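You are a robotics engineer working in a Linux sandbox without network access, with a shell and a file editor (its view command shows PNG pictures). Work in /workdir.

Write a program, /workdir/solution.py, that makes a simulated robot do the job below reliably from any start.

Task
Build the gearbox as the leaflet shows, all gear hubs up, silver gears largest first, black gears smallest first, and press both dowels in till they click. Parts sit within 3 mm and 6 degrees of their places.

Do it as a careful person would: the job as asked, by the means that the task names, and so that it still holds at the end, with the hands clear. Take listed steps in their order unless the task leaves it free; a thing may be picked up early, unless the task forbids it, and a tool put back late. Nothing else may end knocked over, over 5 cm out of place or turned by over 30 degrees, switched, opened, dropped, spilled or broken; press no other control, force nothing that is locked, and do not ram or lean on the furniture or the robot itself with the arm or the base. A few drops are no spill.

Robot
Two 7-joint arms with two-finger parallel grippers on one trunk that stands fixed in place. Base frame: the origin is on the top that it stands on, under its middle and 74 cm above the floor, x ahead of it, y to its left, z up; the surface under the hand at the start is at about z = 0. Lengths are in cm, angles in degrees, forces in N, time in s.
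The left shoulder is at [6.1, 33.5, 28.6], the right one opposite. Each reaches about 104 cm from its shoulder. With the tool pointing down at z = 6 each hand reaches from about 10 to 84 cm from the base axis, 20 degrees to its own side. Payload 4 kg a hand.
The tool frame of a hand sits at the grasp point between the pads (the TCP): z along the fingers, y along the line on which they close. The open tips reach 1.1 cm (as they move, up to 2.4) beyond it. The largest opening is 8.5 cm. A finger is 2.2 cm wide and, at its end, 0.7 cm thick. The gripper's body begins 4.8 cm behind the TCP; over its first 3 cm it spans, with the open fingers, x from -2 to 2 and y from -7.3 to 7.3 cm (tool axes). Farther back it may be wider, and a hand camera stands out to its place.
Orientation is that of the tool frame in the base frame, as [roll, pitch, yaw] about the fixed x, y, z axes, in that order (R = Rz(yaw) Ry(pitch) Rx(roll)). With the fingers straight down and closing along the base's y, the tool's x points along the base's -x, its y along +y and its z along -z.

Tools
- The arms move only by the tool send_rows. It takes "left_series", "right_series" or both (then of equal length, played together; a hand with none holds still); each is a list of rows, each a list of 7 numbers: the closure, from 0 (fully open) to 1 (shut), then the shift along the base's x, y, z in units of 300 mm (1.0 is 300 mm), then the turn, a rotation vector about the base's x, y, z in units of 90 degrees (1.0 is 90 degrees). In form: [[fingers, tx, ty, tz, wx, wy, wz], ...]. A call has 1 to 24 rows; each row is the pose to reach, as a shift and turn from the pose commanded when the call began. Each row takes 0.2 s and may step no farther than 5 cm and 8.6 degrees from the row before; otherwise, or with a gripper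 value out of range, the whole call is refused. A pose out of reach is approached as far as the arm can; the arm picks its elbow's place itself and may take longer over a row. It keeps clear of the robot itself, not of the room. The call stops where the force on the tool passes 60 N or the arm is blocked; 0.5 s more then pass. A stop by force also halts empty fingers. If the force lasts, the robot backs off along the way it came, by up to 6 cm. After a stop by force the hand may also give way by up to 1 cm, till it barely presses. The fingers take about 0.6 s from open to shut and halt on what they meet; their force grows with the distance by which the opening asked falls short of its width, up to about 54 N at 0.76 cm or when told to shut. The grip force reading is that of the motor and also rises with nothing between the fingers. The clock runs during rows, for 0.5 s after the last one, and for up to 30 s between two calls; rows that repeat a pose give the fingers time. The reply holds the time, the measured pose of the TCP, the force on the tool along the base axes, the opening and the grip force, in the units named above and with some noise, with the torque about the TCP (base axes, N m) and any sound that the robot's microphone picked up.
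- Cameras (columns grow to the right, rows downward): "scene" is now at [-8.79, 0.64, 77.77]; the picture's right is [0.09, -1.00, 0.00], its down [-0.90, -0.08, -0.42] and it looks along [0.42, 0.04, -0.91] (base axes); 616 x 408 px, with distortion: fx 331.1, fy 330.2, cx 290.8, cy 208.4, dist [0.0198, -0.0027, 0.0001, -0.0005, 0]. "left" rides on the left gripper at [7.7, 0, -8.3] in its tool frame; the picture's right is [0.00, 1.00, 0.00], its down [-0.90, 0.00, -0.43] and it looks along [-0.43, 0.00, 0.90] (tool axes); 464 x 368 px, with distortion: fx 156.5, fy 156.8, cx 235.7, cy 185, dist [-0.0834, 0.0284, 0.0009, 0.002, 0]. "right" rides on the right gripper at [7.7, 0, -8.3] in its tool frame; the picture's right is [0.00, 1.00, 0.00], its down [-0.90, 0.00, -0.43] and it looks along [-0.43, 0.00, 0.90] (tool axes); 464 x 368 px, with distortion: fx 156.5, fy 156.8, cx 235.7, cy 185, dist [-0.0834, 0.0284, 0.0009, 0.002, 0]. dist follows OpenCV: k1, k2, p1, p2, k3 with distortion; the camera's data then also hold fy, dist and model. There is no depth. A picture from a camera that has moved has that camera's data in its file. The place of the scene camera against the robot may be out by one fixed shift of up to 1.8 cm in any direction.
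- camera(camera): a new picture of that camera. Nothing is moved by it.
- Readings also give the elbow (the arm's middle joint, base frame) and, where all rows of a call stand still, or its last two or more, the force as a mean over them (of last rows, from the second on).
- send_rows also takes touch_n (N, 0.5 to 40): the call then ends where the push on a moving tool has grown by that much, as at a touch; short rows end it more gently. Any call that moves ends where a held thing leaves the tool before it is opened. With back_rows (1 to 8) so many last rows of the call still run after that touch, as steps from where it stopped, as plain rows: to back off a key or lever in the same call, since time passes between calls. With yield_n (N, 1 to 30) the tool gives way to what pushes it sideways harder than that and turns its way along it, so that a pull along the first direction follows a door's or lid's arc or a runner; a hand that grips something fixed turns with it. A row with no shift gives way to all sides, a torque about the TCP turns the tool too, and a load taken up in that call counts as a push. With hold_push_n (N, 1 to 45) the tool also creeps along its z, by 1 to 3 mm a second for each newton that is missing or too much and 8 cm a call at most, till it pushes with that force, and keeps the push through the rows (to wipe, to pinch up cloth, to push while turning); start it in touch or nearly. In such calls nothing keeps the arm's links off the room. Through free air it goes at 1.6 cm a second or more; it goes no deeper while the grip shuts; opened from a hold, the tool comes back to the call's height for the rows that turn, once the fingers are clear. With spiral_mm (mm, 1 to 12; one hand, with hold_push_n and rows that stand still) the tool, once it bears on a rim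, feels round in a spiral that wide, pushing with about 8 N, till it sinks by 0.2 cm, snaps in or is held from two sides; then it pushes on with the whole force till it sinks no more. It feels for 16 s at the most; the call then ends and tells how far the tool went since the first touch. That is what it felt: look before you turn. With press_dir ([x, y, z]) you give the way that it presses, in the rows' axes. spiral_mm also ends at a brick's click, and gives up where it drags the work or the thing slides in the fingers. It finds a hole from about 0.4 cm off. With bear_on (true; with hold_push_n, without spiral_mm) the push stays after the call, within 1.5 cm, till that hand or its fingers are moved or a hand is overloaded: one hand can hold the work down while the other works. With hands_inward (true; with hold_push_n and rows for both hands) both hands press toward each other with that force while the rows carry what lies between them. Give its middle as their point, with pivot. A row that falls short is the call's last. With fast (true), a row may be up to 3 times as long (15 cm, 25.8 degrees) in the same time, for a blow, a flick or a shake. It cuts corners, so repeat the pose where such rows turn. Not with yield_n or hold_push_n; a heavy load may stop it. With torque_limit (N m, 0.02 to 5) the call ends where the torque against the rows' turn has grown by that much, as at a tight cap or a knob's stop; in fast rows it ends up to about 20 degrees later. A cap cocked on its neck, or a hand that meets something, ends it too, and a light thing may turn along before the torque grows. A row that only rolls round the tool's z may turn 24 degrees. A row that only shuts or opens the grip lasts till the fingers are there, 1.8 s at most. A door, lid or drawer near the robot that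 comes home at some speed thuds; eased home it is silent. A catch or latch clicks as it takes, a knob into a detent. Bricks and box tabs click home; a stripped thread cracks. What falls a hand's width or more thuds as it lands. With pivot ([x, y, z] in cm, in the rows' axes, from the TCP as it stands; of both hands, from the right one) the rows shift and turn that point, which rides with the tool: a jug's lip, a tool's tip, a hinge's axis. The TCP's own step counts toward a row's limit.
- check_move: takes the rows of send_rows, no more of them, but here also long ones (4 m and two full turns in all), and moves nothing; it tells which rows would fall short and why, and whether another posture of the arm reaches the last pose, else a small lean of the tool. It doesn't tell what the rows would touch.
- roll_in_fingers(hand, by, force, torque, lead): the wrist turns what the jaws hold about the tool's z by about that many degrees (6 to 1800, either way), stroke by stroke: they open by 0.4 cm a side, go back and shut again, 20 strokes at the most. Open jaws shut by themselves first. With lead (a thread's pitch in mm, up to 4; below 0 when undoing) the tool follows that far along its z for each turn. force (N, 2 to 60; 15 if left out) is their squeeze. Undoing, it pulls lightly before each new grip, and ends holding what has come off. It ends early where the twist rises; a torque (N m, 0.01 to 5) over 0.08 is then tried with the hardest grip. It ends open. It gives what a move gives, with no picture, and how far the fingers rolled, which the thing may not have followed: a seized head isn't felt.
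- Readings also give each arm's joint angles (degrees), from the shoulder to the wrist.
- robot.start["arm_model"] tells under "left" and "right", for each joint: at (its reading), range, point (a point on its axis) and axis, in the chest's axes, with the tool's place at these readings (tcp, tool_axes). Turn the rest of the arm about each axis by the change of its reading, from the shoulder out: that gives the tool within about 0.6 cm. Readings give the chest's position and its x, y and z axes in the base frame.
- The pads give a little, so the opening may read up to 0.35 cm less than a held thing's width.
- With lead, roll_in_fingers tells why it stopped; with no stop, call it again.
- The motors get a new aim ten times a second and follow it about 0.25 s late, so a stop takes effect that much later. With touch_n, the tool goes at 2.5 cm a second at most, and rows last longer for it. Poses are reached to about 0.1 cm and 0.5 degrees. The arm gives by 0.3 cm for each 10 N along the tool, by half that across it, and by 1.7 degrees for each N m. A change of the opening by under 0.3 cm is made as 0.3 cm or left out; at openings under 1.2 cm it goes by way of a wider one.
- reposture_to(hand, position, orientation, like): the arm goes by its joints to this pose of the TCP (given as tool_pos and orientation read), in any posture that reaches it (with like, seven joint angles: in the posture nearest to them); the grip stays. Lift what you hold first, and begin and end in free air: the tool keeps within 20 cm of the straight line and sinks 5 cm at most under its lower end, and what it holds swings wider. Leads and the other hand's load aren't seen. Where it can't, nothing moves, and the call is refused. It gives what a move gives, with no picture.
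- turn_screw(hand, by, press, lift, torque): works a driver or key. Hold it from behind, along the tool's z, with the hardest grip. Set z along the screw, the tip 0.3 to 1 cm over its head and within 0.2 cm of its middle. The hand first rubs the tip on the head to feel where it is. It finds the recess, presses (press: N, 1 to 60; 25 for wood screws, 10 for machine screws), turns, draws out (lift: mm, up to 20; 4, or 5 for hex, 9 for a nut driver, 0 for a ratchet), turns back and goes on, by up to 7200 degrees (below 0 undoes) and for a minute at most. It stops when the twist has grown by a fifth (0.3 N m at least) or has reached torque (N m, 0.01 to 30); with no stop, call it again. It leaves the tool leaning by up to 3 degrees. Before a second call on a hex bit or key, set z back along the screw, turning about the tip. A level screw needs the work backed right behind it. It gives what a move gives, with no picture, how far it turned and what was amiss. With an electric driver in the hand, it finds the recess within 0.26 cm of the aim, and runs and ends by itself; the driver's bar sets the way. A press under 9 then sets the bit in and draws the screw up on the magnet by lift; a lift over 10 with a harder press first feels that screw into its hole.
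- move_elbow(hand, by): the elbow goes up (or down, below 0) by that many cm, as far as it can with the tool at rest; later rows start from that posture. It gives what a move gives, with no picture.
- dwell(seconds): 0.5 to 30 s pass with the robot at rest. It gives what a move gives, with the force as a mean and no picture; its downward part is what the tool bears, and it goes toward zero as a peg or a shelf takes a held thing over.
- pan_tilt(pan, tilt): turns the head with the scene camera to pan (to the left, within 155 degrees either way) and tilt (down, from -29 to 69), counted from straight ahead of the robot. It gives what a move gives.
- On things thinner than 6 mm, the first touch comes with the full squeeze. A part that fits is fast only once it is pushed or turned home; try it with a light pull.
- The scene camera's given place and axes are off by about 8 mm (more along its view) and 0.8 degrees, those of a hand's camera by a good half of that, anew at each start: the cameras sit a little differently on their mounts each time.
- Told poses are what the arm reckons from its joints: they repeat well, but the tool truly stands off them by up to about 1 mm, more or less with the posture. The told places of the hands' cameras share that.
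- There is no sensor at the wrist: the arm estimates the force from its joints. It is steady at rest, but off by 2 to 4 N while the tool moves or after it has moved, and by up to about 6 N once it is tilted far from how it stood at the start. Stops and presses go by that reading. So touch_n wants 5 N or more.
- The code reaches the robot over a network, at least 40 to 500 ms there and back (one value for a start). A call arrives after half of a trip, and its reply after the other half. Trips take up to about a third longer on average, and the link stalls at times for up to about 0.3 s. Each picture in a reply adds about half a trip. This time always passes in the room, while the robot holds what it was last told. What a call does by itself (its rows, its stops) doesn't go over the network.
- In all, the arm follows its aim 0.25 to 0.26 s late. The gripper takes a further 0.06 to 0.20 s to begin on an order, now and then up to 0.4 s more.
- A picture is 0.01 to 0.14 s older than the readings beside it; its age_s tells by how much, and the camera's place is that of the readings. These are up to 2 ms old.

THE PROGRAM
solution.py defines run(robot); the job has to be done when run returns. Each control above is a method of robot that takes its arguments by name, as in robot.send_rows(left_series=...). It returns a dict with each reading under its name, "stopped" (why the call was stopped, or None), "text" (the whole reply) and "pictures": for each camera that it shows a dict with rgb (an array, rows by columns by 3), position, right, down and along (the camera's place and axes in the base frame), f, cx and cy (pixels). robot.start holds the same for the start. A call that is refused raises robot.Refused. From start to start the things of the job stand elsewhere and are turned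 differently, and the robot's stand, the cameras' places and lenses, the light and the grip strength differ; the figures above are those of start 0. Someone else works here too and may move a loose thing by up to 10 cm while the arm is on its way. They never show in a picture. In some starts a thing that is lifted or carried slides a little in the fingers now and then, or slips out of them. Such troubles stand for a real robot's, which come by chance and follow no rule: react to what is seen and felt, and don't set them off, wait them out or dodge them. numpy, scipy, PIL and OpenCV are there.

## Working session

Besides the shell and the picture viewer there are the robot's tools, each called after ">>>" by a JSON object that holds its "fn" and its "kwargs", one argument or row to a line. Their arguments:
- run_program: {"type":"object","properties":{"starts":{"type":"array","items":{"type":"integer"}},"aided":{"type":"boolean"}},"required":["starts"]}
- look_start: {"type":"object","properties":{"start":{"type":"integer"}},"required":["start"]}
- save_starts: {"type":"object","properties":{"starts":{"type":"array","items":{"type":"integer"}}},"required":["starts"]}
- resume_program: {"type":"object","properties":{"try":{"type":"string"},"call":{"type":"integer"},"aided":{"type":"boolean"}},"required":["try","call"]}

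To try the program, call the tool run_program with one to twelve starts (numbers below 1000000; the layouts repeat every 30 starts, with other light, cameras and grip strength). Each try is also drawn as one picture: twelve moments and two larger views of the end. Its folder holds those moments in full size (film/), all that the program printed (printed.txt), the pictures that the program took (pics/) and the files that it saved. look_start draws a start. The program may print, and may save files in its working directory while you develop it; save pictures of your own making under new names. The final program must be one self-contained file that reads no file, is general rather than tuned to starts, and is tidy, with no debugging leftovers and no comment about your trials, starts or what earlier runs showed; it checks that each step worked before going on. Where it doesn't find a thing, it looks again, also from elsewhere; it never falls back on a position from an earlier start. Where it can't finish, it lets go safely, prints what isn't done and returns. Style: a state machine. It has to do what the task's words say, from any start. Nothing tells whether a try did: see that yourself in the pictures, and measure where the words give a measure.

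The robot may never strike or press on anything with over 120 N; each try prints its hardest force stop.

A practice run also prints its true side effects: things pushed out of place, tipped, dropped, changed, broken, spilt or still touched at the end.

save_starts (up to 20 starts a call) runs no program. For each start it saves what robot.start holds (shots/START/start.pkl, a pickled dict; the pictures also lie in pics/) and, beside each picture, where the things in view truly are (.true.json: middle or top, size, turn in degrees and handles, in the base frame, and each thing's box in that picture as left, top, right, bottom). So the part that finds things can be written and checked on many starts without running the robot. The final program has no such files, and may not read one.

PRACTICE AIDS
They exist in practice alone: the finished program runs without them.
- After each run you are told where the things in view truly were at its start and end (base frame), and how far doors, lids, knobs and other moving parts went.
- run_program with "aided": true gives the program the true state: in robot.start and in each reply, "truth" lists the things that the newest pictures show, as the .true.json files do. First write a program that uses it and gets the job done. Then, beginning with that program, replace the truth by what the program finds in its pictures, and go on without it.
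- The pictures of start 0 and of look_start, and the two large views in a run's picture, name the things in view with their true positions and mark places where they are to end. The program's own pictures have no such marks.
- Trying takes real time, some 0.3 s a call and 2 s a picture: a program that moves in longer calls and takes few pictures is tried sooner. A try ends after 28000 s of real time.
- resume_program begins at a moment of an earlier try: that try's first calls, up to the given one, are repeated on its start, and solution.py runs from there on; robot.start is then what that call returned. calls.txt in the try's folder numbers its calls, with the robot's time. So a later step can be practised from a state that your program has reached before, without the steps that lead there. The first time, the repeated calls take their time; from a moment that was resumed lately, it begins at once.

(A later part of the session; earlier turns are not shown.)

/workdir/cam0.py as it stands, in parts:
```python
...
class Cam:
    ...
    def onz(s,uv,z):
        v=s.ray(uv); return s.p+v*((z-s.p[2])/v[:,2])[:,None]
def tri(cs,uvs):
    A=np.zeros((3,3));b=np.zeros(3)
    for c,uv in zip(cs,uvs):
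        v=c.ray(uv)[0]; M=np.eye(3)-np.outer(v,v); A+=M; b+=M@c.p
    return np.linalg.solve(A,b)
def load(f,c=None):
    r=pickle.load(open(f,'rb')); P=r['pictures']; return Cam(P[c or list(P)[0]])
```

View /workdir/v/a.png

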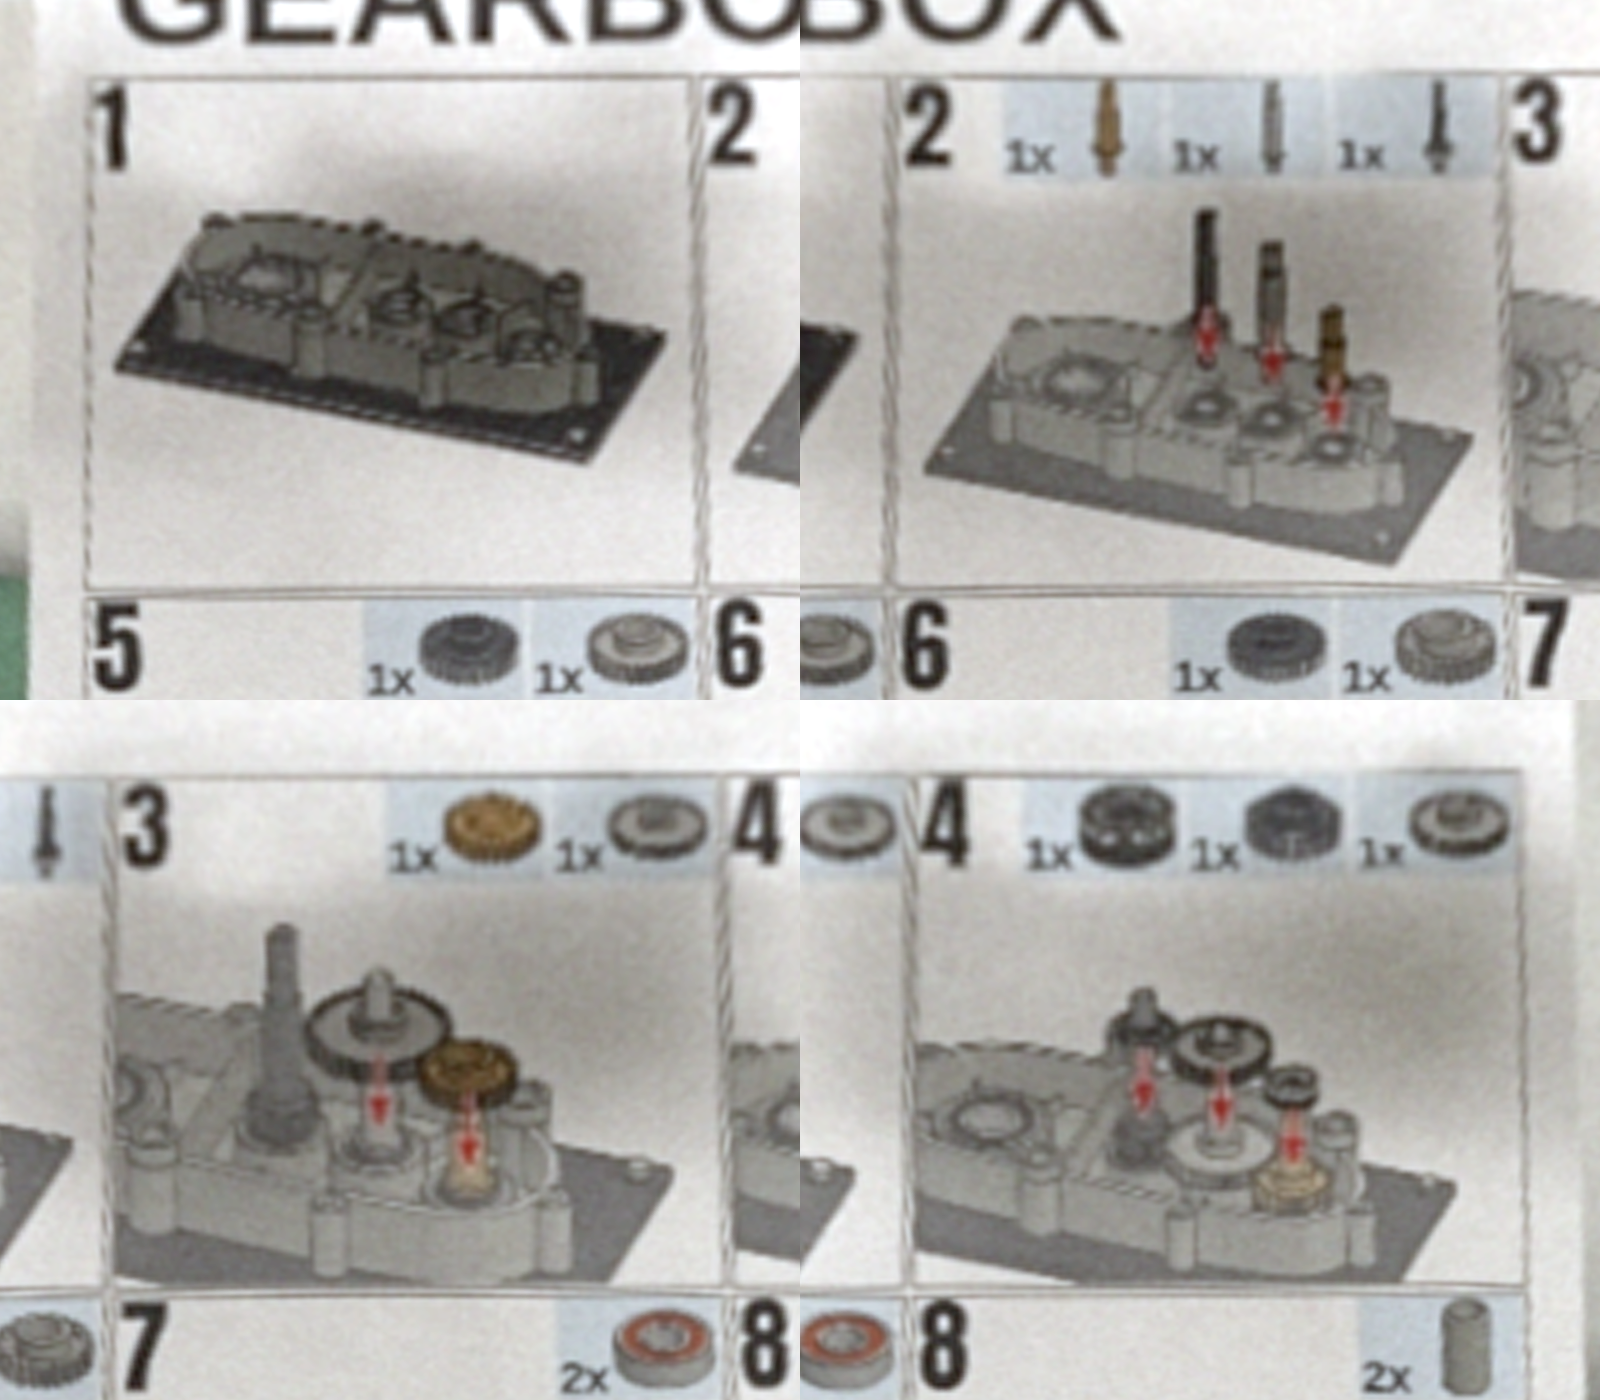

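View /workdir/v/b.png

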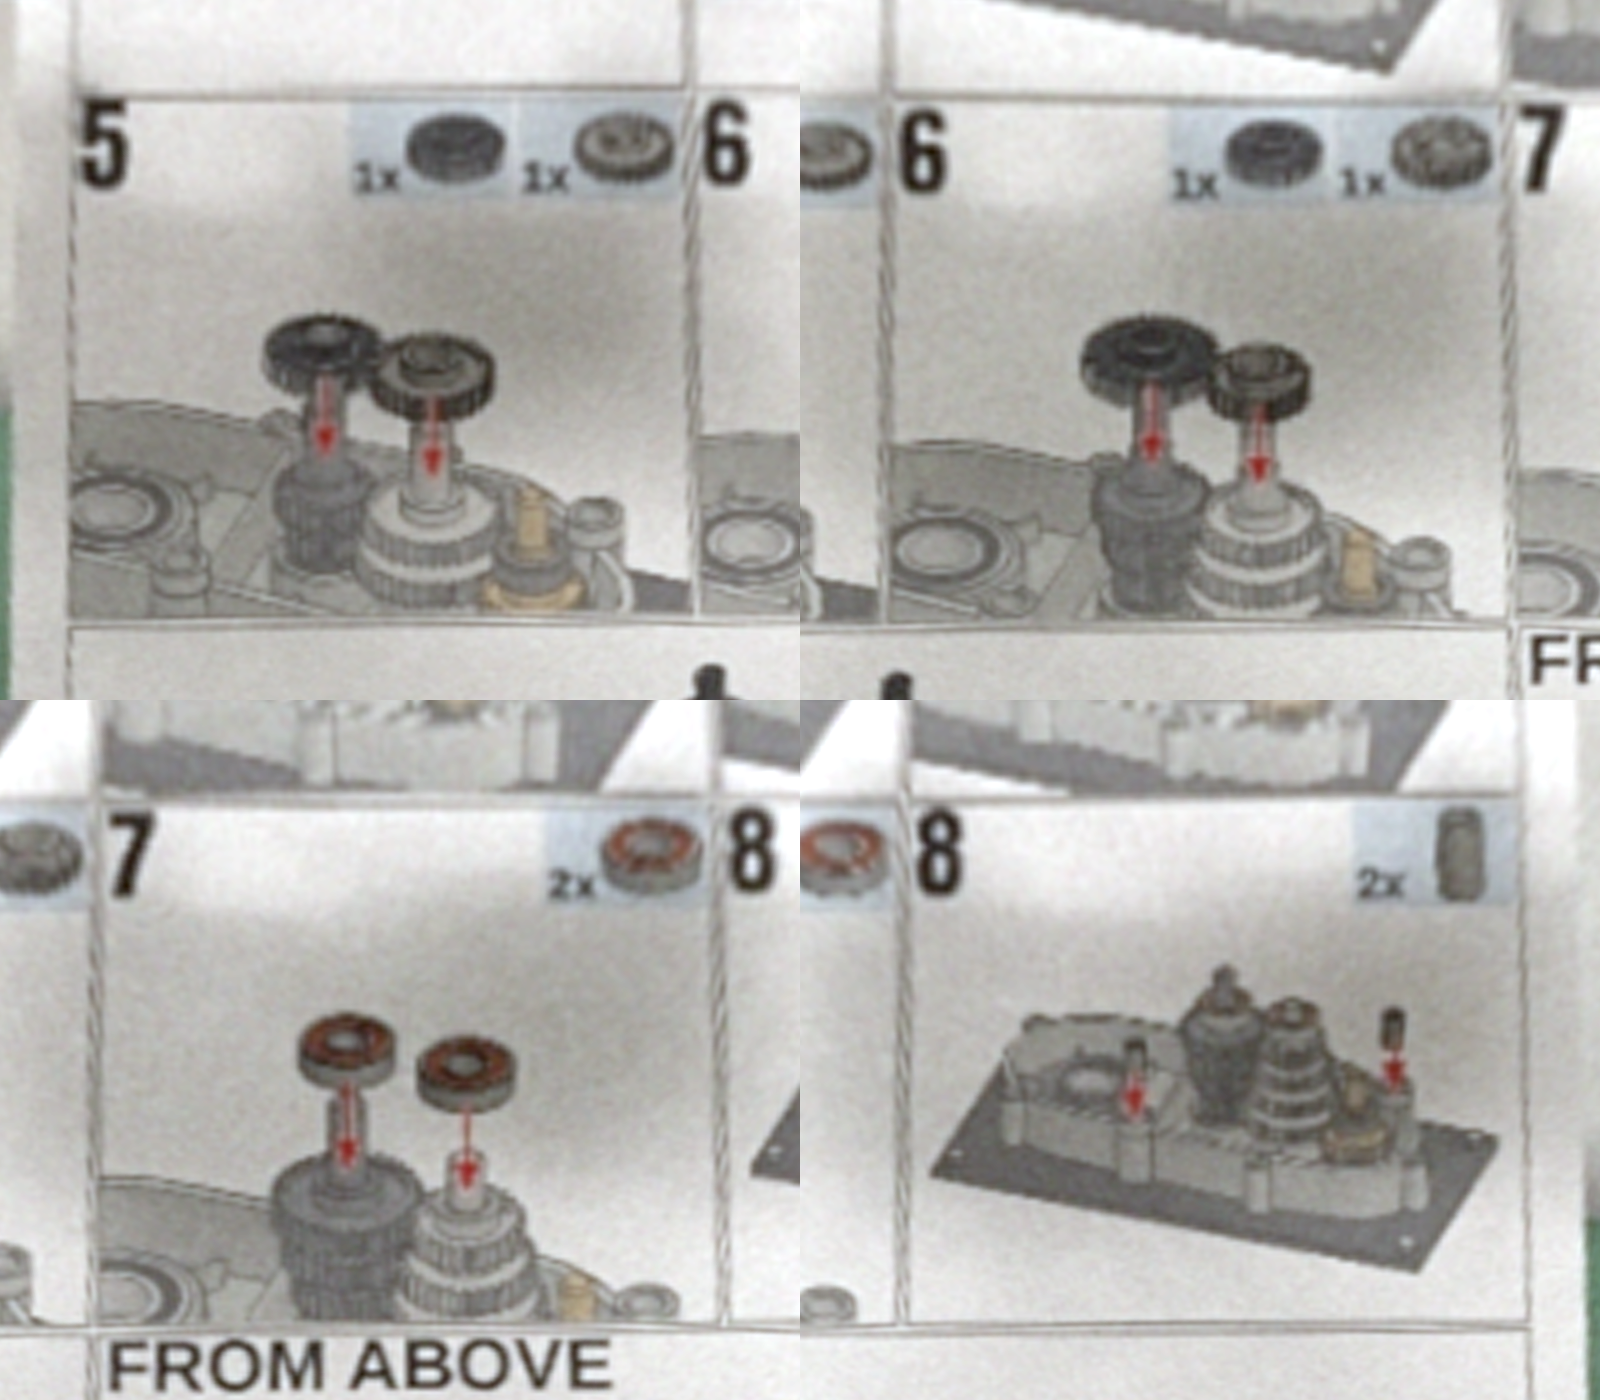

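View /workdir/v/c.png

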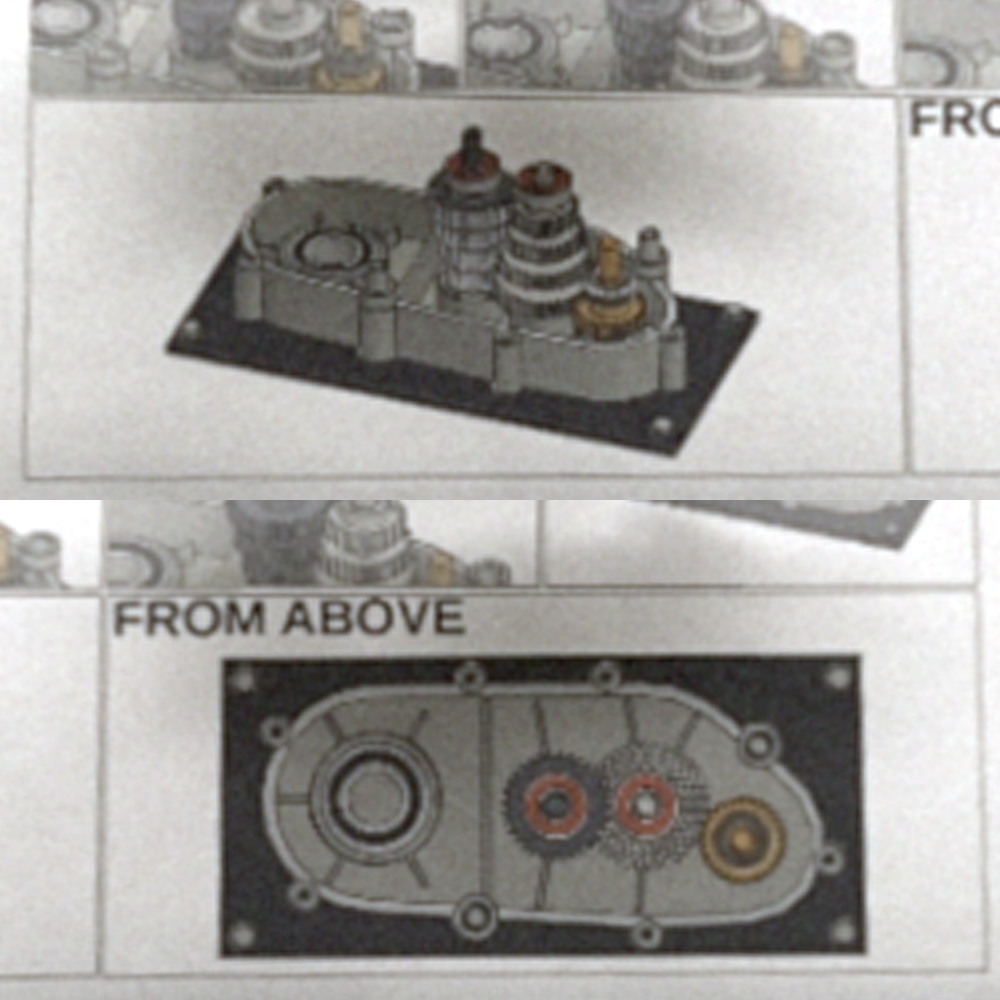

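```bash
cd /workdir; cat > lib0.py <<'E'
import numpy as np, pickle, cv2
from scipy.spatial.transform import Rotation as Rot
np.set_printoptions(precision=2,suppress=True,linewidth=200)
def rpy(o): return Rot.from_euler('xyz',o,degrees=True).as_matrix()
def down(yaw=0,lean=0):
    return Rot.from_euler('z',yaw,degrees=True).as_matrix()@Rot.from_euler('y',-lean,degrees=True).as_matrix()@np.diag([-1.,1,-1])
class A:
    def __init__(s,robot):
        s.r=robot; s.last=robot.start; s.g={h:1-s.last[h+'_finger_gap']/8.53 for h in ('left','right')}; s.n=0
        s.cmd={h:s.pose(h) for h in s.g}; s.verbose=True
    def pose(s,h): return np.array(s.last[h+'_tool_pos']),rpy(s.last[h+'_orientation'])
    def go(s,h,p=None,R=None,g=None,step=4.5,hold=0,**kw):
        if g is not None: s.g[h]=g
        while True:
            p0,R0=s.cmd[h]
            if p is None: p=p0
            R1=R0 if R is None else R
            d=np.array(p)-p0; w=Rot.from_matrix(R1@R0.T).as_rotvec(degrees=True)
            n=int(max(1,np.ceil(np.linalg.norm(d)/step),np.ceil(np.linalg.norm(w)/8)))
            rows=[[s.g[h],*(d*k/n/30),*(w*k/n/90)] for k in range(1,min(n,24)+1)]
            f=min(n,24)/n
            rows=(rows+[rows[-1]]*hold)[:24]
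            s.last=s.r.send_rows(**{h+'_series':[[float(x) for x in r] for r in rows]},**kw)
            s.cmd[h]=(p0+d*f,Rot.from_rotvec(w*f,degrees=True).as_matrix()@R0)
            if s.last['stopped'] or 'hold_push_n' in kw: s.cmd[h]=(s.pose(h)[0],s.cmd[h][1]); break
            if n<=24: break
        s.show(h,'go '+str(np.array(p)))
        return s.last
    def show(s,h,t=''):
        L=s.last; p,R=s.pose(h)
        known=set(s.r.start.keys())
        extra=[l for l in L['text'].split('\n') if not l.startswith(('left_','right_','chest','head','time'))]
        if s.verbose: print(L['time'],h[0],t,'->',p,'dR',Rot.from_matrix(R@s.cmd[h][1].T).as_rotvec(degrees=True),'F',L[h+'_ft_force'],'gap',L[h+'_finger_gap'],L[h+'_grasp_force'],'j',[round(x) for x in L[h+'_joint angles']],extra or '')
    def dwell(s,h,t=0.5):
        s.last=s.r.dwell(seconds=t); s.show(h,'dwell')
    def snap(s,c,name=None):
        r=s.r.camera(camera=c)
        r['state']={k:v for k,v in s.last.items() if k not in('pictures','truth')}
        s.n+=1
        pickle.dump(r,open((name or 'p%03d'%s.n)+'.pkl','wb'))
        return r
E
cat lib0.py > solution.py; cat >> solution.py <<'E'
def run(robot):
    a=A(robot)
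    a.go('left',[35,50,30])
    C=np.array([33.5,0,0])
    for h,yaws in (('right',(0,45,90,135,180)),('left',(0,-45,-90,-135,-180))):
        k=0
        for yaw in yaws:
            R=down(yaw); f=Rot.from_euler('z',yaw,degrees=True).apply([1,0,0])
            for y,z in ((-7,9),(0,12),(7,9)):
                a.go(h,C+[0,y,z]+f*3+[0,0,5*(yaw==0 and y<0)],R,hold=1)
                if k<3: a.dwell(h); a.dwell(h,2)
                a.snap(h,f'c{h[0]}{k}'); k+=1
        a.go(h,C+[0,0,25]); 
        a.go(h,[35,-40 if h=='right' else 40,30],down(yaws[2]))
        a.go(h,None,down(0))
    # table touch
    a.go('left',[38,32,25]);
    for g in (0,0.2,0.35,0.5,0.65,0.85,1):
        a.go('left',[18,18,4],g=g,hold=2)
        a.snap('left',f'g{int(g*100)}')
        a.go('left',[18,18,0],step=0.2,touch_n=6)
        a.dwell('left')
        a.go('left',[18,18,4])
    a.go('left',[18,18,25],g=0)
E
```

```text
(no output)
```

>>> {"fn": "run_program", "kwargs": {
  "starts": [0],
  "aided": true
}}

```text
start 0: the program ran to its end; ended at 147 s after 116 calls; force stops 0; side effects: none; picture: runs/006_start0/film.png
truly, at the start (base frame, cm): black mainshaft middle [39.5, -19.3, 6.7], turned -108.0 degrees; silver layshaft middle [37.9, -24.0, 6.0], turned -108.0 degrees; short kick spindle middle [26.5, -29.1, 3.8], turned 76.0 degrees; largest silver gear middle [32.8, 23.9, 0.8], turned 77.0 degrees; large silver gear middle [45.9, 39.0, 0.8], turned 89.0 degrees; medium silver gear middle [28.7, 32.0, 0.8], turned 136.0 degrees; small silver gear middle [42.2, 47.6, 0.8], turned 39.0 degrees; small black gear middle [18.0, 4.7, 0.8], turned -166.0 degrees; medium black gear middle [7.5, 15.9, 0.8], turned 87.0 degrees; large black gear middle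 [28.6, 44.3, 0.8], turned 79.0 degrees; kick pinion middle [14.5, -35.1, 0.8], turned -96.0 degrees; kick ratchet middle [51.8, -39.9, 0.5], turned -113.0 degrees; sealed bearing middle [22.3, -1.9, 0.5], turned -7.0 degrees; sealed bearing middle [42.7, 2.6, 0.5], turned -165.0 degrees; hollow dowel middle [23.5, -12.8, 0.6], turned 56.0 degrees; hollow dowel middle [48.4, -25.2, 0.6], turned 124.0 degrees
truly, at the end (base frame, cm): black mainshaft middle [39.5, -19.3, 6.7], turned -108.0 degrees; silver layshaft middle [37.9, -24.0, 6.0], turned -108.0 degrees; short kick spindle middle [26.5, -29.1, 3.8], turned 76.0 degrees; largest silver gear middle [32.8, 23.9, 0.8], turned 77.0 degrees; large silver gear middle [45.9, 39.0, 0.8], turned 89.0 degrees; medium silver gear middle [28.7, 32.0, 0.8], turned 136.0 degrees; small silver gear middle [42.2, 47.6, 0.8], turned 39.0 degrees; small black gear middle [18.0, 4.7, 0.8], turned -166.0 degrees; medium black gear middle [7.5, 15.9, 0.8], turned 87.0 degrees; large black gear middle [28.6, 44.3, 0.8], turned 79.0 degrees; kick pinion middle [14.5, -35.1, 0.8], turned -96.0 degrees; kick ratchet middle [51.8, -39.9, 0.5], turned -113.0 degrees; sealed bearing middle [22.3, -1.9, 0.5], turned -7.0 degrees; sealed bearing middle [42.7, 2.6, 0.5], turned -165.0 degrees; hollow dowel middle [23.5, -12.8, 0.6], turned 56.0 degrees; hollow dowel middle [48.4, -25.2, 0.6], turned 124.0 degrees
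 -0.2] gap 4.24 0.0 j [82, 72, 132, 141, -46, 99, -110] ["left joints allow a turn about the tool's z of: [360.0, 0.0]"]
121.4 l go [18 18  4] -> [24.6  22.53 14.79] dR [-0.1  0.3 -0.1] F [-1.0, 0.4, 0.3] gap 3.04 0.0 j [81, 72, 132, 141, -46, 100, -110] ["left joints allow a turn about the tool's z of: [360.0, 0.0]"]
126.1 l go [18 18  0] -> [24.59 22.47 10.77] dR [ 0.   0.2 -0.1] F [-2.0, -0.2, 2.8] gap 3.04 0.1 j [79, 78, 127, 145, -52, 100, -107] ["left joints allow a turn about the tool's z of: [310.0, -20.0]"]
127.2 l dwell -> [24.59 22.46 10.8 ] dR [ 0.   0.2 -0.1] F [-2.0, -0.2, 2.7] gap 3.04 0.0 j [79, 78, 127, 145, -52, 100, -107] 
128.0 l go [18 18  4] -> [24.55 22.59 14.84] dR [-0.1  0.1 -0.1] F [-1.1, 0.2, -0.2] gap 3.04 0.0 j [82, 71, 132, 141, -46, 99, -110] ["left joints allow a turn about the tool's z of: [360.0, 0.0]"]
129.3 l go [18 18  4] -> [24.58 22.6  14.85] dR [-0.1  0.  -0.1] F [-1.8, 0.2, -0.1] gap 1.25 0.0 j [82, 72, 132, 141, -46, 99, -110] ["left joints allow a turn about the tool's z of: [360.0, 0.0]"]
134.0 l go [18 18  0] -> [24.61 22.53 10.78] dR [-0.   0.  -0.1] F [0.0, 0.9, 1.3] gap 1.25 0.0 j [79, 77, 127, 145, -52, 99, -107] ["left joints allow a turn about the tool's z of: [310.0, -20.0]"]
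135.1 l dwell -> [24.61 22.51 10.8 ] dR [-0.1  0.  -0.1] F [0.1, 1.0, 1.2] gap 1.25 0.0 j [79, 77, 127, 145, -52, 99, -107] 
135.9 l go [18 18  4] -> [24.59 22.49 14.82] dR [-0.1 -0.1 -0.1] F [-2.1, 0.5, -0.8] gap 1.25 0.2 j [81, 72, 132, 141, -46, 100, -109] ["left joints allow a turn about the tool's z of: [360.0, 0.0]"]
137.3 l go [18 18  4] -> [24.6 22.5 14.8] dR [-0.1 -0.1 -0.1] F [-2.3, 0.5, -0.5] gap 0.0 39.2 j [81, 72, 132, 141, -46, 100, -110] ["left joints allow a turn about the tool's z of: [360.0, 0.0]"]
142.0 l go [18 18  0] -> [24.6  22.56 10.83] dR [-0.  -0.1 -0.1] F [-1.1, 1.2, 2.8] gap 0.0 39.7 j [79, 78, 128, 145, -52, 100, -106] ["left joints allow a turn about the tool's z of: [310.0, -10.0]"]
143.1 l dwell -> [24.6  22.55 10.85] dR [-0.  -0.1 -0.1] F [-1.1, 1.1, 2.8] gap 0.0 39.7 j [79, 78, 128, 145, -52, 100, -106] 
143.8 l go [18 18  4] -> [24.54 22.53 14.81] dR [-0.1 -0.1 -0.1] F [-1.5, 1.2, -0.3] gap 0.0 39.7 j [82, 72, 132, 141, -46, 100, -110] ["left joints allow a turn about the tool's z of: [360.0, 0.0]"]
146.7 l go [18 18 25] -> [24.62 22.53 35.81] dR [ 0.3  0.1 -0. ] F [-1.5, 0.8, -0.7] gap 8.53 0.0 j [110, 40, 140, 110, -25, 102, -148] ["left joints allow a turn about the tool's z of: [360.0, -50.0]"]
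```

```bash
cd /workdir; cut -c1-330 runs/006_start0/printed.txt | sed "s/joints allow a turn about the tool's z of//" | head -64; grep -m1 -A12 '^def run' runs/006_start0/solution.py >/dev/null
```

```text
2.1 l go [35 50 30] -> [35.04 49.99 30.03] dR [0. 0. 0.] F [0.1, 0.3, -0.9] gap 8.53 0.0 j [27, 7, 65, 104, -7, 73, -140] ["left : [320.0, -100.0]"]
4.1 r go [36.5 -7.  14. ] -> [36.44 -7.01 13.95] dR [ 0.   0.1 -0.1] F [1.5, 0.3, 1.6] gap 8.53 0.0 j [39, 25, -2, 110, 1, 46, 139] ["right : [360.0, -100.0]"]
5.2 r dwell -> [36.46 -6.98 14.  ] dR [-0.   0.  -0.1] F [1.5, 0.1, 1.6] gap 8.53 0.0 j [39, 25, -2, 110, 1, 46, 139] 
7.8 r dwell -> [36.46 -6.98 13.99] dR [-0.   0.  -0.1] F [1.5, 0.1, 1.5] gap 8.53 0.0 j [39, 25, -2, 110, 1, 46, 139] 
9.1 r go [36.5  0.  12. ] -> [36.42  0.09 11.97] dR [-0.1  0.  -0. ] F [0.9, -1.7, -0.2] gap 8.53 0.0 j [47, 32, -1, 102, 1, 47, 132] ["right : [360.0, -100.0]"]
10.1 r dwell -> [36.43  0.04 12.  ] dR [-0.   0.  -0.1] F [0.9, -1.7, -0.3] gap 8.53 0.1 j [46, 32, -1, 102, 1, 47, 132] 
12.7 r dwell -> [36.42  0.04 11.99] dR [-0.   0.  -0.1] F [0.8, -1.8, -0.4] gap 8.53 0.1 j [46, 32, -1, 102, 1, 47, 132] 
14.0 r go [36.5  7.   9. ] -> [36.46  7.02  8.95] dR [-0.1  0.  -0.1] F [-1.3, -2.9, 1.8] gap 8.53 0.0 j [52, 40, -2, 92, 1, 48, 126] ["right : [350.0, -100.0]"]
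15.1 r dwell -> [36.46  7.02  8.95] dR [-0.   0.  -0.1] F [-1.3, -2.7, 1.8] gap 8.53 0.1 j [52, 40, -2, 92, 1, 48, 126] 
17.7 r dwell -> [36.47  7.02  8.95] dR [-0.   0.  -0.1] F [-1.4, -2.9, 1.7] gap 8.53 0.0 j [52, 40, -2, 92, 1, 48, 126] 
19.8 r go [35.62 -4.88  9.  ] -> [35.61 -4.84  8.96] dR [ 0.21 -0.07  0.  ] F [2.5, 0.5, 0.7] gap 8.53 0.1 j [30, 32, -19, 111, 16, 39, 167] ["right : [360.0, -60.0]"]
21.1 r go [35.62  2.12 12.  ] -> [35.63  2.15 11.95] dR [ 0.14 -0.   -0.1 ] F [0.1, -0.7, -0.5] gap 8.53 0.0 j [34, 35, -23, 99, 17, 49, 160] ["right : [360.0, -60.0]"]
22.4 r go [35.62  9.12  9.  ] -> [35.56  9.12  8.93] dR [ 0.07 -0.07 -0.1 ] F [0.0, -1.5, -0.4] gap 8.53 0.0 j [42, 43, -22, 89, 19, 51, 155] ["right : [360.0, -50.0]"]
24.5 r go [33.5 -4.   9. ] -> [33.48 -3.96  8.97] dR [ 0.1 -0.1  0.1] F [0.0, -1.0, 0.5] gap 8.53 0.1 j [8, 47, -61, 112, 52, 54, 175] ["right : [360.0, -10.0]"]
25.8 r go [33.5  3.  12. ] -> [33.47  2.98 11.95] dR [-0. -0.  0.] F [-0.2, -1.1, 0.5] gap 8.53 0.1 j [14, 52, -67, 100, 52, 66, 172] ["right : [360.0, -10.0]"]
27.1 r go [33.5 10.   9. ] -> [33.49 10.09  8.94] dR [-0.  -0.1  0. ] F [0.7, -2.8, 0.1] gap 8.53 0.1 j [25, 58, -63, 89, 55, 68, 171] ["right : [360.0, -10.0]"]
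29.2 r go [31.38 -4.88  9.  ] -> [32.24  1.05  9.  ] dR [ -0.02  -0.14 -18.5 ] F [1.2, -2.5, 1.4] gap 8.53 0.1 j [16, 96, -117, 106, 88, 118, 175] ['right hand out of reach, approached as far as the arm can: row 4 (row 4: joint 6, 7 at its end (1 is at the shoulder); short by 1.0 cm and 3.0 degrees)', "right joints allow a turn 
30.1 r go [31.38  2.12 12.  ] -> [32.17  1.9   9.43] dR [ -0.1  -0.2 -18.5] F [1.4, -2.1, -0.2] gap 8.53 0.0 j [18, 95, -117, 104, 88, 117, 175] ['right hand out of reach, approached as far as the arm can: row 1 (row 1: joint 6, 7 at its end (1 is at the shoulder); short by 2.8 cm and 0.0 degrees)', "right joints allow a turn ab
31.0 r go [31.38  9.12  9.  ] -> [32.21  2.61  9.14] dR [ -0.58  -0.04 -19.4 ] F [-0.3, -0.8, 0.9] gap 8.53 0.1 j [18, 95, -116, 103, 89, 117, 175] ['right hand out of reach, approached as far as the arm can: row 1 (row 1: joint 6, 7 at its end (1 is at the shoulder); short by 3.1 cm and 1.0 degrees)', "right joints allow a turn
31.9 r go [30.5 -7.   9. ] -> [32.22  2.59  9.15] dR [ -0.55  -0.28 -64.4 ] F [-0.3, -0.8, 0.9] gap 8.53 0.0 j [18, 95, -116, 103, 89, 117, 175] ['right hand out of reach, approached as far as the arm can: row 1 (row 1: joint 6, 7 at its end (1 is at the shoulder); short by 2.7 cm and 7.0 degrees)', "right joints allow a turn ab
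32.8 r go [30.5  0.  12. ] -> [32.22  3.33  9.62] dR [ -0.55  -0.28 -64.9 ] F [0.1, -1.8, -0.1] gap 8.53 0.2 j [19, 95, -117, 101, 89, 118, 175] ['right hand out of reach, approached as far as the arm can: row 1 (row 1: joint 6, 7 at its end (1 is at the shoulder); short by 3.0 cm and 0.0 degrees)', "right joints allow a turn ab
33.7 r go [30.5  7.   9. ] -> [32.23  3.73  9.32] dR [ -0.64  -0.22 -65.2 ] F [0.9, -2.0, 0.5] gap 8.53 0.1 j [20, 95, -116, 101, 90, 117, 175] ['right hand out of reach, approached as far as the arm can: row 1 (row 1: joint 6, 7 at its end (1 is at the shoulder); short by 3.3 cm and 0.0 degrees)', "right joints allow a turn abo
34.9 r go [33.5  0.  25. ] -> [33.16  1.   15.36] dR [ -0.49  -0.19 -65.2 ] F [-0.4, -0.3, -1.2] gap 8.53 0.0 j [16, 87, -118, 100, 81, 118, 176] ['right hand out of reach, approached as far as the arm can: row 2 (row 2: joint 6, 7 at its end (1 is at the shoulder); short by 2.3 cm and 0.0 degrees)', "right joints allow a turn a
38.6 r go [ 35 -40  30] -> [ 34.69 -38.91  20.33] dR [ -0.22   0.64 -65.6 ] F [0.7, 0.5, 0.2] gap 8.53 0.1 j [-61, 67, -117, 120, 56, 100, 138] ["right : [360.0, -50.0]"]
42.3 r go [ 35. -40.  30.] -> [ 34.57 -38.98  20.34] dR [  0.32   0.3  -65.6 ] F [-0.5, 0.9, 0.3] gap 8.53 0.1 j [-72, 47, -101, 120, 47, 77, 67] ["right : [300.0, -140.0]"]
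48.6 l go [36.5 -7.  14. ] -> [36.5  -6.84 13.98] dR [ 0.  -0.  -0.1] F [-0.7, 1.5, 0.2] gap 8.53 0.0 j [89, 86, 118, 91, -85, 117, -175] ["left : [350.0, 0.0]"]
49.6 l dwell -> [36.5  -6.84 14.01] dR [ 0.  -0.  -0.1] F [-1.1, 1.4, 0.4] gap 8.53 0.0 j [89, 86, 118, 91, -85, 117, -175] 
52.2 l dwell -> [36.5  -6.84 14.01] dR [ 0.  -0.  -0.1] F [-0.9, 1.6, 0.4] gap 8.53 0.0 j [89, 86, 118, 91, -85, 117, -175] 
53.5 l go [36.5  0.  12. ] -> [36.55 -0.03 12.01] dR [-0.1  0.  -0.2] F [-0.9, -0.5, 2.1] gap 8.53 0.1 j [90, 80, 109, 103, -76, 105, -163] ["left : [360.0, -10.0]"]
54.6 l dwell -> [36.56 -0.03 12.  ] dR [-0.  -0.1 -0.1] F [-0.9, -0.5, 2.0] gap 8.53 0.1 j [90, 80, 109, 103, -76, 105, -163] 
57.1 l dwell -> [36.56 -0.03 12.01] dR [-0.  -0.1 -0.1] F [-0.9, -0.5, 2.2] gap 8.53 0.0 j [90, 80, 109, 103, -76, 105, -163] 
58.5 l go [36.5  7.   9. ] -> [36.55  7.    9.  ] dR [-0.1 -0.1 -0.1] F [-0.7, -1.6, 0.0] gap 8.53 0.0 j [87, 79, 104, 114, -74, 98, -150] ["left : [360.0, -20.0]"]
59.5 l dwell -> [36.55  6.97  9.  ] dR [-0.  -0.1 -0.1] F [-0.7, -1.6, 0.1] gap 8.53 0.1 j [87, 79, 104, 114, -74, 98, -150] 
62.1 l dwell -> [36.55  6.97  9.01] dR [-0.  -0.1 -0.1] F [-0.5, -1.5, 0.1] gap 8.53 0.1 j [87, 79, 104, 114, -74, 98, -150] 
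64.4 l go [35.62 -9.12  9.  ] -> [35.65 -9.16  9.02] dR [-0.07  0.07  0.1 ] F [-1.1, 1.9, 0.3] gap 8.53 0.0 j [94, 79, 99, 91, -79, 98, -136] ["left : [360.0, -40.0]"]
65.7 l go [35.62 -2.12 12.  ] -> [35.67 -2.16 12.01] dR [-0.14 -0.    0.2 ] F [-1.5, 0.7, -0.3] gap 8.53 0.1 j [93, 75, 102, 101, -73, 99, -124] ["left : [360.0, -50.0]"]
67.0 l go [35.62  4.88  9.  ] -> [35.63  4.89  9.02] dR [-0.07  0.07  0.2 ] F [-0.8, 0.4, 1.3] gap 8.53 0.0 j [90, 76, 101, 113, -73, 95, -110] ["left : [360.0, -60.0]"]
69.1 l go [ 33.5 -10.    9. ] -> [ 33.5  -10.03   9.02] dR [0.1 0.1 0.2] F [0.3, 2.3, 2.1] gap 8.53 0.0 j [97, 76, 95, 92, -76, 95, -94] ["left : [360.0, -80.0]"]
70.4 l go [33.5 -3.  12. ] -> [33.59 -3.03 12.06] dR [-0.1  0.1  0.4] F [-2.1, -1.3, -1.5] gap 8.53 0.0 j [97, 72, 99, 102, -70, 95, -82] ["left : [360.0, -90.0]"]
71.7 l go [33.5  4.   9. ] -> [33.52  4.06  9.04] dR [-0.1  0.1 -0.1] F [0.1, -0.7, 0.5] gap 8.53 0.1 j [94, 72, 98, 115, -71, 90, -68] ["left : [360.0, -110.0]"]
73.8 l go [31.38 -9.12  9.  ] -> [31.37 -9.11  9.02] dR [-0.14  0.14 -0.  ] F [-0.1, 2.6, 0.6] gap 8.53 0.0 j [100, 72, 92, 96, -72, 90, -49] ["left : [330.0, -130.0]"]
75.1 l go [31.38 -2.12 12.  ] -> [31.4  -2.12 12.07] dR [-0.28  0.14  0.1 ] F [-1.5, 1.0, 1.1] gap 8.53 0.1 j [100, 68, 96, 107, -67, 89, -38] ["left : [330.0, -140.0]"]
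76.4 l go [31.38  4.88  9.  ] -> [31.44  4.91  9.05] dR [-0.28  0.14  0.1 ] F [-0.8, -0.8, 1.5] gap 8.53 0.0 j [97, 68, 95, 119, -68, 84, -24] ["left : [330.0, -160.0]"]
78.5 l go [30.5 -7.   9. ] -> [30.49 -7.01  9.03] dR [-0.1  0.1  0.1] F [-0.4, 2.3, 0.3] gap 8.53 0.1 j [101, 67, 87, 101, -68, 83, -2] ["left : [290.0, -170.0]"]
79.8 l go [30.5 -0.  12. ] -> [30.52  0.   12.02] dR [-0.3  0.2  0.2] F [-2.6, -0.1, -0.1] gap 8.53 0.1 j [101, 62, 92, 111, -63, 82, 8] ["left : [290.0, -190.0]"]
81.1 l go [30.5  7.   9. ] -> [30.54  6.98  9.02] dR [-0.2  0.2  0.3] F [-2.4, -0.1, 2.2] gap 8.53 0.0 j [97, 61, 91, 122, -65, 76, 22] ["left : [290.0, -210.0]"]
83.4 l go [33.5  0.  25. ] -> [33.49  0.01 25.03] dR [-0.2  0.1  0.2] F [-0.6, 1.8, 0.8] gap 8.53 0.0 j [99, 52, 100, 95, -51, 95, 2] ["left : [210.0, -190.0]"]
86.3 l go [35 40 30] -> [34.96 40.07 29.94] dR [-0.4 -0.   0.1] F [-1.8, 0.0, 1.2] gap 8.53 0.0 j [55, 40, 118, 110, -35, 92, -21] ["left : [240.0, -180.0]"]
89.3 l go [35. 40. 30.] -> [34.98 39.99 29.98] dR [0.1 0.  0.1] F [-1.8, 0.7, 0.1] gap 8.53 0.1 j [48, 50, 125, 110, -40, 101, -100] ["left : [330.0, -90.0]"]
90.7 l go [38 32 25] -> [37.98 31.91 24.91] dR [ 0.2 -0.  -0.1] F [-1.3, 2.0, 1.6] gap 8.53 0.0 j [58, 58, 121, 114, -48, 100, -112] ["left : [350.0, -70.0]"]
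92.8 l go [18 18  4] -> [24.56 22.54 10.84] dR [ 0.1 -0.1 -0.1] F [-1.5, 0.5, 0.4] gap 8.53 0.0 j [77, 80, 130, 145, -51, 103, -104] ['left hand out of reach, approached as far as the arm can: row 6 (row 6: joint 4 at its end (1 is at the shoulder); short by 2.5 cm and 0.0 degrees)', "left joints allow a turn about the tool's z 
93.9 l go [18 18  0] -> [24.58 22.52 10.76] dR [ 0.1 -0.1 -0.1] F [-1.4, 0.1, 1.4] gap 8.53 0.0 j [77, 81, 131, 145, -50, 104, -103] ["left hand out of reach, approached as far as the arm can: row 2 (row 2: the arm would meet the robot's body; short by 0.3 cm and 0.0 degrees)", "left : [3
95.0 l dwell -> [24.58 22.51 10.77] dR [-0.  -0.1 -0.1] F [-1.3, 0.1, 1.6] gap 8.53 0.0 j [77, 81, 131, 145, -50, 104, -103] 
95.8 l go [18 18  4] -> [24.53 22.57 14.77] dR [-0.1 -0.1 -0.1] F [-0.5, -0.4, 0.6] gap 8.53 0.0 j [82, 72, 132, 141, -46, 99, -110] ["left : [360.0, 0.0]"]
97.4 l go [18 18  4] -> [24.58 22.57 14.78] dR [-0.  -0.1 -0.1] F [-0.5, 0.0, 0.6] gap 6.85 0.0 j [82, 72, 132, 141, -46, 99, -110] ["left : [360.0, 0.0]"]
102.1 l go [18 18  0] -> [24.62 22.5  10.77] dR [ 0.1 -0.1 -0.1] F [-2.5, 0.1, 2.9] gap 6.85 0.0 j [80, 77, 127, 145, -52, 99, -107] ["left : [310.0, -20.0]"]
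103.2 l dwell -> [24.63 22.48 10.79] dR [-0.  -0.1 -0.1] F [-2.3, 0.2, 2.8] gap 6.85 0.2 j [80, 77, 127, 145, -52, 99, -107] 
103.9 l go [18 18  4] -> [24.61 22.54 14.83] dR [-0.  -0.2 -0.1] F [-0.8, 0.6, -0.7] gap 6.85 0.0 j [81, 73, 133, 141, -46, 100, -109] ["left : [360.0, 0.0]"]
105.3 l go [18 18  4] -> [24.61 22.53 14.81] dR [-0.  -0.1 -0.1] F [-1.1, 0.9, -0.5] gap 5.52 0.0 j [81, 73, 133, 141, -46, 100, -109] ["left : [360.0, 0.0]"]
110.0 l go [18 18  0] -> [24.65 22.53 10.81] dR [ 0.1 -0.2 -0.1] F [-0.9, 0.8, 0.7] gap 5.52 0.1 j [79, 78, 128, 145, -52, 100, -106] ["left : [310.0, -10.0]"]
111.1 l dwell -> [24.65 22.52 10.82] dR [-0.  -0.2 -0.1] F [-0.8, 0.8, 0.7] gap 5.52 0.0 j [79, 78, 128, 145, -52, 100, -106] 
111.9 l go [18 18  4] -> [24.57 22.54 14.87] dR [-0.1 -0.2 -0.1] F [0.1, 1.5, -1.2] gap 5.52 0.2 j [82, 71, 132, 141, -46, 98, -111] ["left : [360.0, -10.0]"]
113.5 l go [18 18  4] -> [24.57 22.53 14.8 ] dR [-0.1 -0.2 -0.1] F [-0.2, 1.6, -0.5] gap 4.24 0.1 j [82, 71, 131, 141, -46, 98, -111] ["left : [360.0, -10.0]"]
118.2 l go [18 18  0] -> [24.56 22.5  10.81] dR [-0.  -0.2 -0.1] F [-0.8, 1.5, 1.6] gap 4.24 0.1 j [80, 77, 127, 145, -52, 98, -107] ["left : [310.0, -20.0]"]
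```

```bash
cd /workdir; python3 -c "
from cam0 import *
ims=[load(f'runs/006_start0/{n}.pkl').rgb[:290,:,::-1] for n in ('cl0','cl2','cl6','cl8')]
im=np.vstack([np.hstack(ims[:2]),np.hstack(ims[2:])])
cv2.imwrite('v/a.png',cv2.resize(im,None,fx=2,fy=2,interpolation=cv2.INTER_CUBIC))
"
```

```text
(no output)
```

View /workdir/v/a.png

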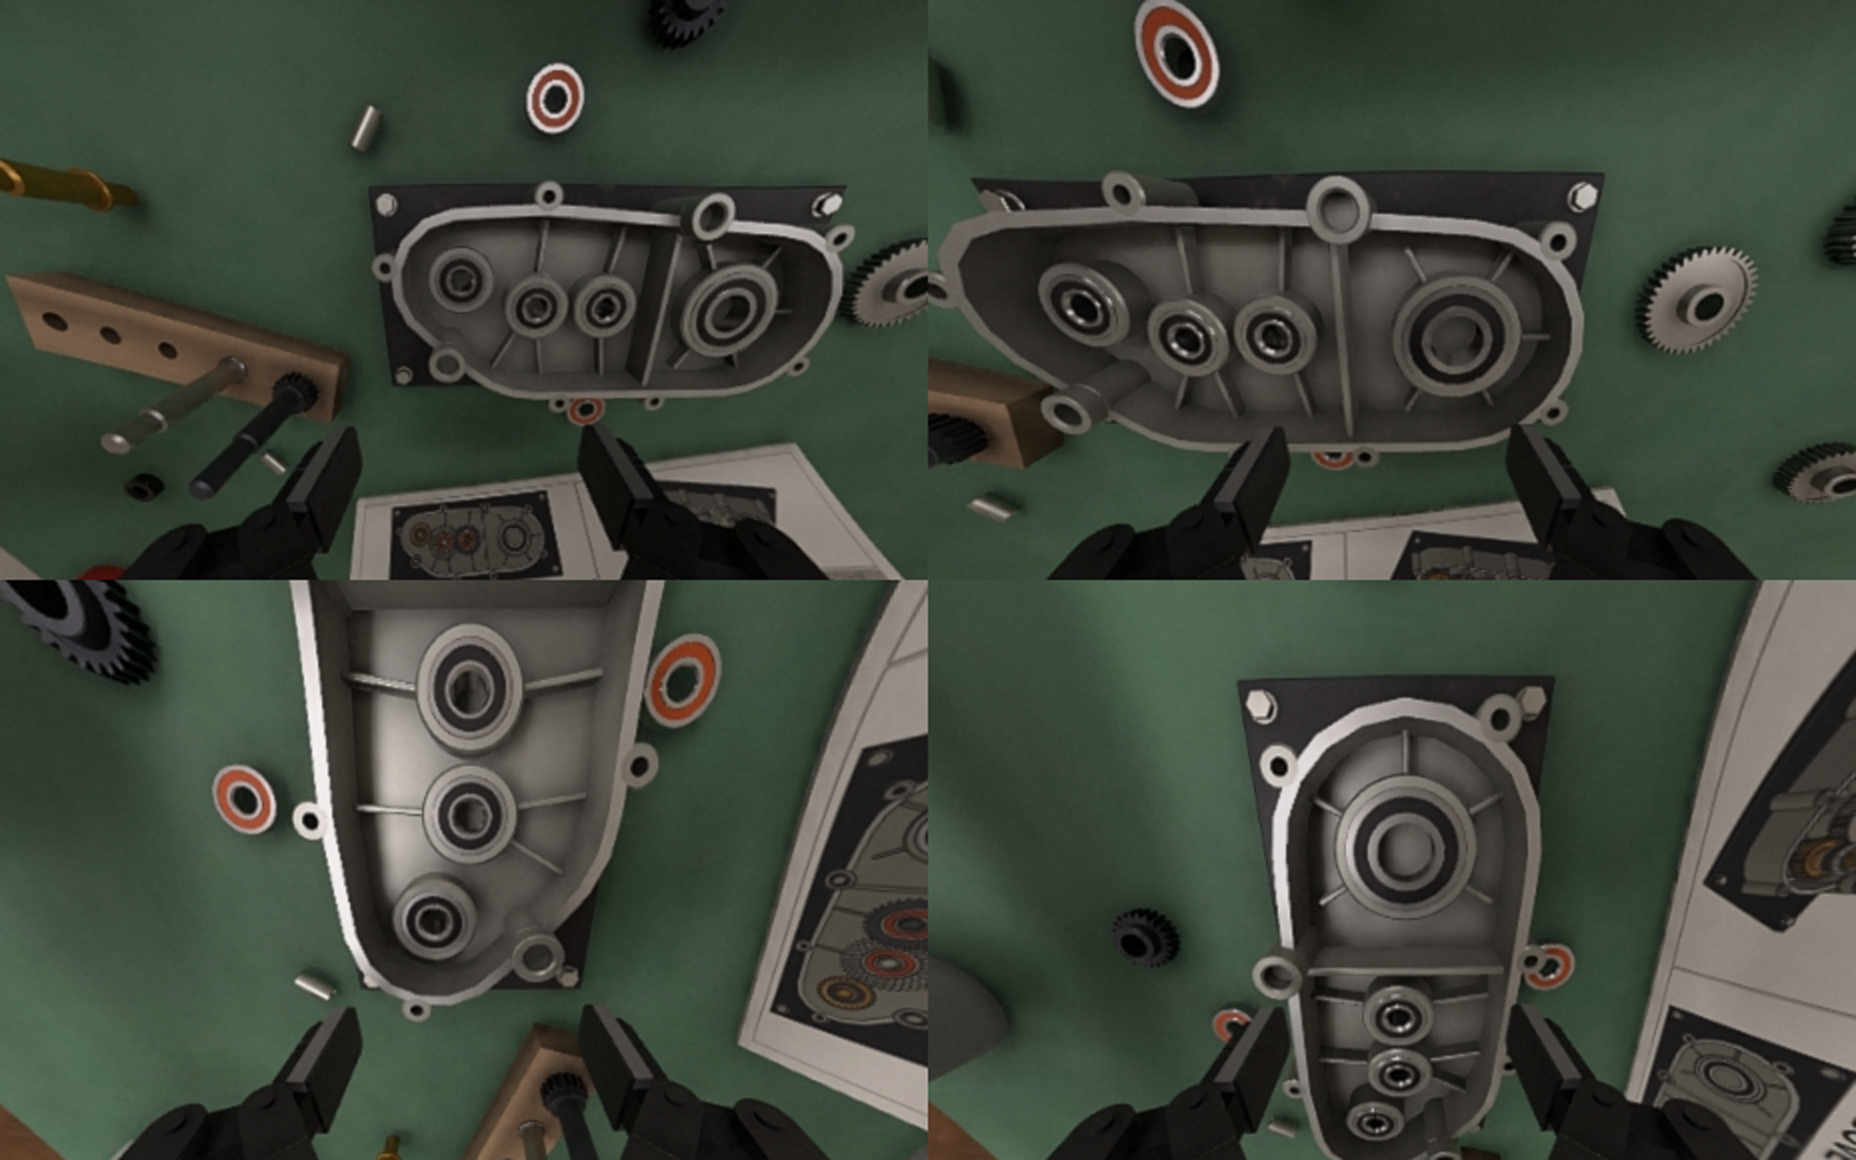

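```bash
cd /workdir; cat > t1.py <<'E'
from cam0 import *
np.set_printoptions(precision=2,suppress=True)
C=[load(f'runs/006_start0/{n}.pkl') for n in ('cl0','cl2','cl6','cl8')]
O=dict(kick={0:(461,280),1:(1082,305),2:(433,918),3:(1374,1123)},lay={0:(537,306),1:(1187,338),2:(469,815),3:(1397,1072)},main={0:(605,306),1:(1274,335),2:(469,688),3:(1397,1017)},
crank={0:(731,310),1:(1457,337),3:(1406,848)},dA={0:(712,216),1:(1339,209),3:(1276,974)},dB={0:(448,364),1:(1066,411),2:(537,957)},
b1={0:(549,196),1:(1123,190),2:(310,821)},b2={0:(385,267),2:(416,1010)},b3={0:(558,403),2:(639,765)},b4={0:(654,402),1:(1365,457),3:(1531,960)},b5={0:(799,366),1:(1553,411),3:(1499,718)},b6={0:(842,237),1:(1557,242),3:(1277,765)},
p1={0:(369,187),1:(972,178),2:(361,987)},p2={0:(846,185),1:(1605,173),3:(1237,681)},p3={0:(392,385),2:(579,988)})
P={}
for n,o in O.items():
    P[n]=tri([C[i] for i in o],[((x%928+.5)/2-.5,(y%580+.5)/2-.5) for x,y in o.values()]); print(n,P[n])
u=P['crank']-P['lay']; a=np.arctan2(-u[0],u[1]); print(np.degrees(a))
c,s=np.cos(a),np.sin(a)
for n,p in P.items():
    d=p-P['lay']; print(n,np.array([c*d[0]+s*d[1],-s*d[0]+c*d[1],p[2]]))
print(C[3].onz([((1555-928)/2,(676-580)/2)],0.5))
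E
python3 t1.py
```

```text
kick [31.76 -7.2   4.02]
lay [33.36 -2.76  3.86]
main [33.33  1.42  3.88]
crank [33.72  9.95  3.14]
dA [28.25  5.12  5.75]
dB [36.12 -8.01  6.07]
b1 [27.46 -2.85  5.08]
b2 [ 30.83 -11.37   4.98]
b3 [39.85 -0.8   4.  ]
b4 [39.49  5.35  4.86]
b5 [36.88 14.52  4.76]
b6 [29.24 13.1   4.87]
p1 [ 26.6  -12.89   0.8 ]
p2 [26.29 17.01  0.21]
p3 [ 40.57 -13.19   0.03]
-1.6604646703308237
kick [-1.47 -4.49  4.02]
lay [0.   0.   3.86]
main [-0.15  4.18  3.88]
crank [ 0.   12.71  3.14]
dA [-5.33  7.72  5.75]
dB [ 2.91 -5.18  6.07]
b1 [-5.89 -0.26  5.08]
b2 [-2.27 -8.68  4.98]
b3 [6.44 2.14 4.  ]
b4 [5.89 8.28 4.86]
b5 [ 3.02 17.37  4.76]
b6 [-4.57 15.73  4.87]
p1 [ -6.46 -10.33   0.8 ]
p2 [-7.64 19.55  0.21]
p3 [  7.51 -10.22   0.03]
[[40.25 17.07  0.5 ]]
```

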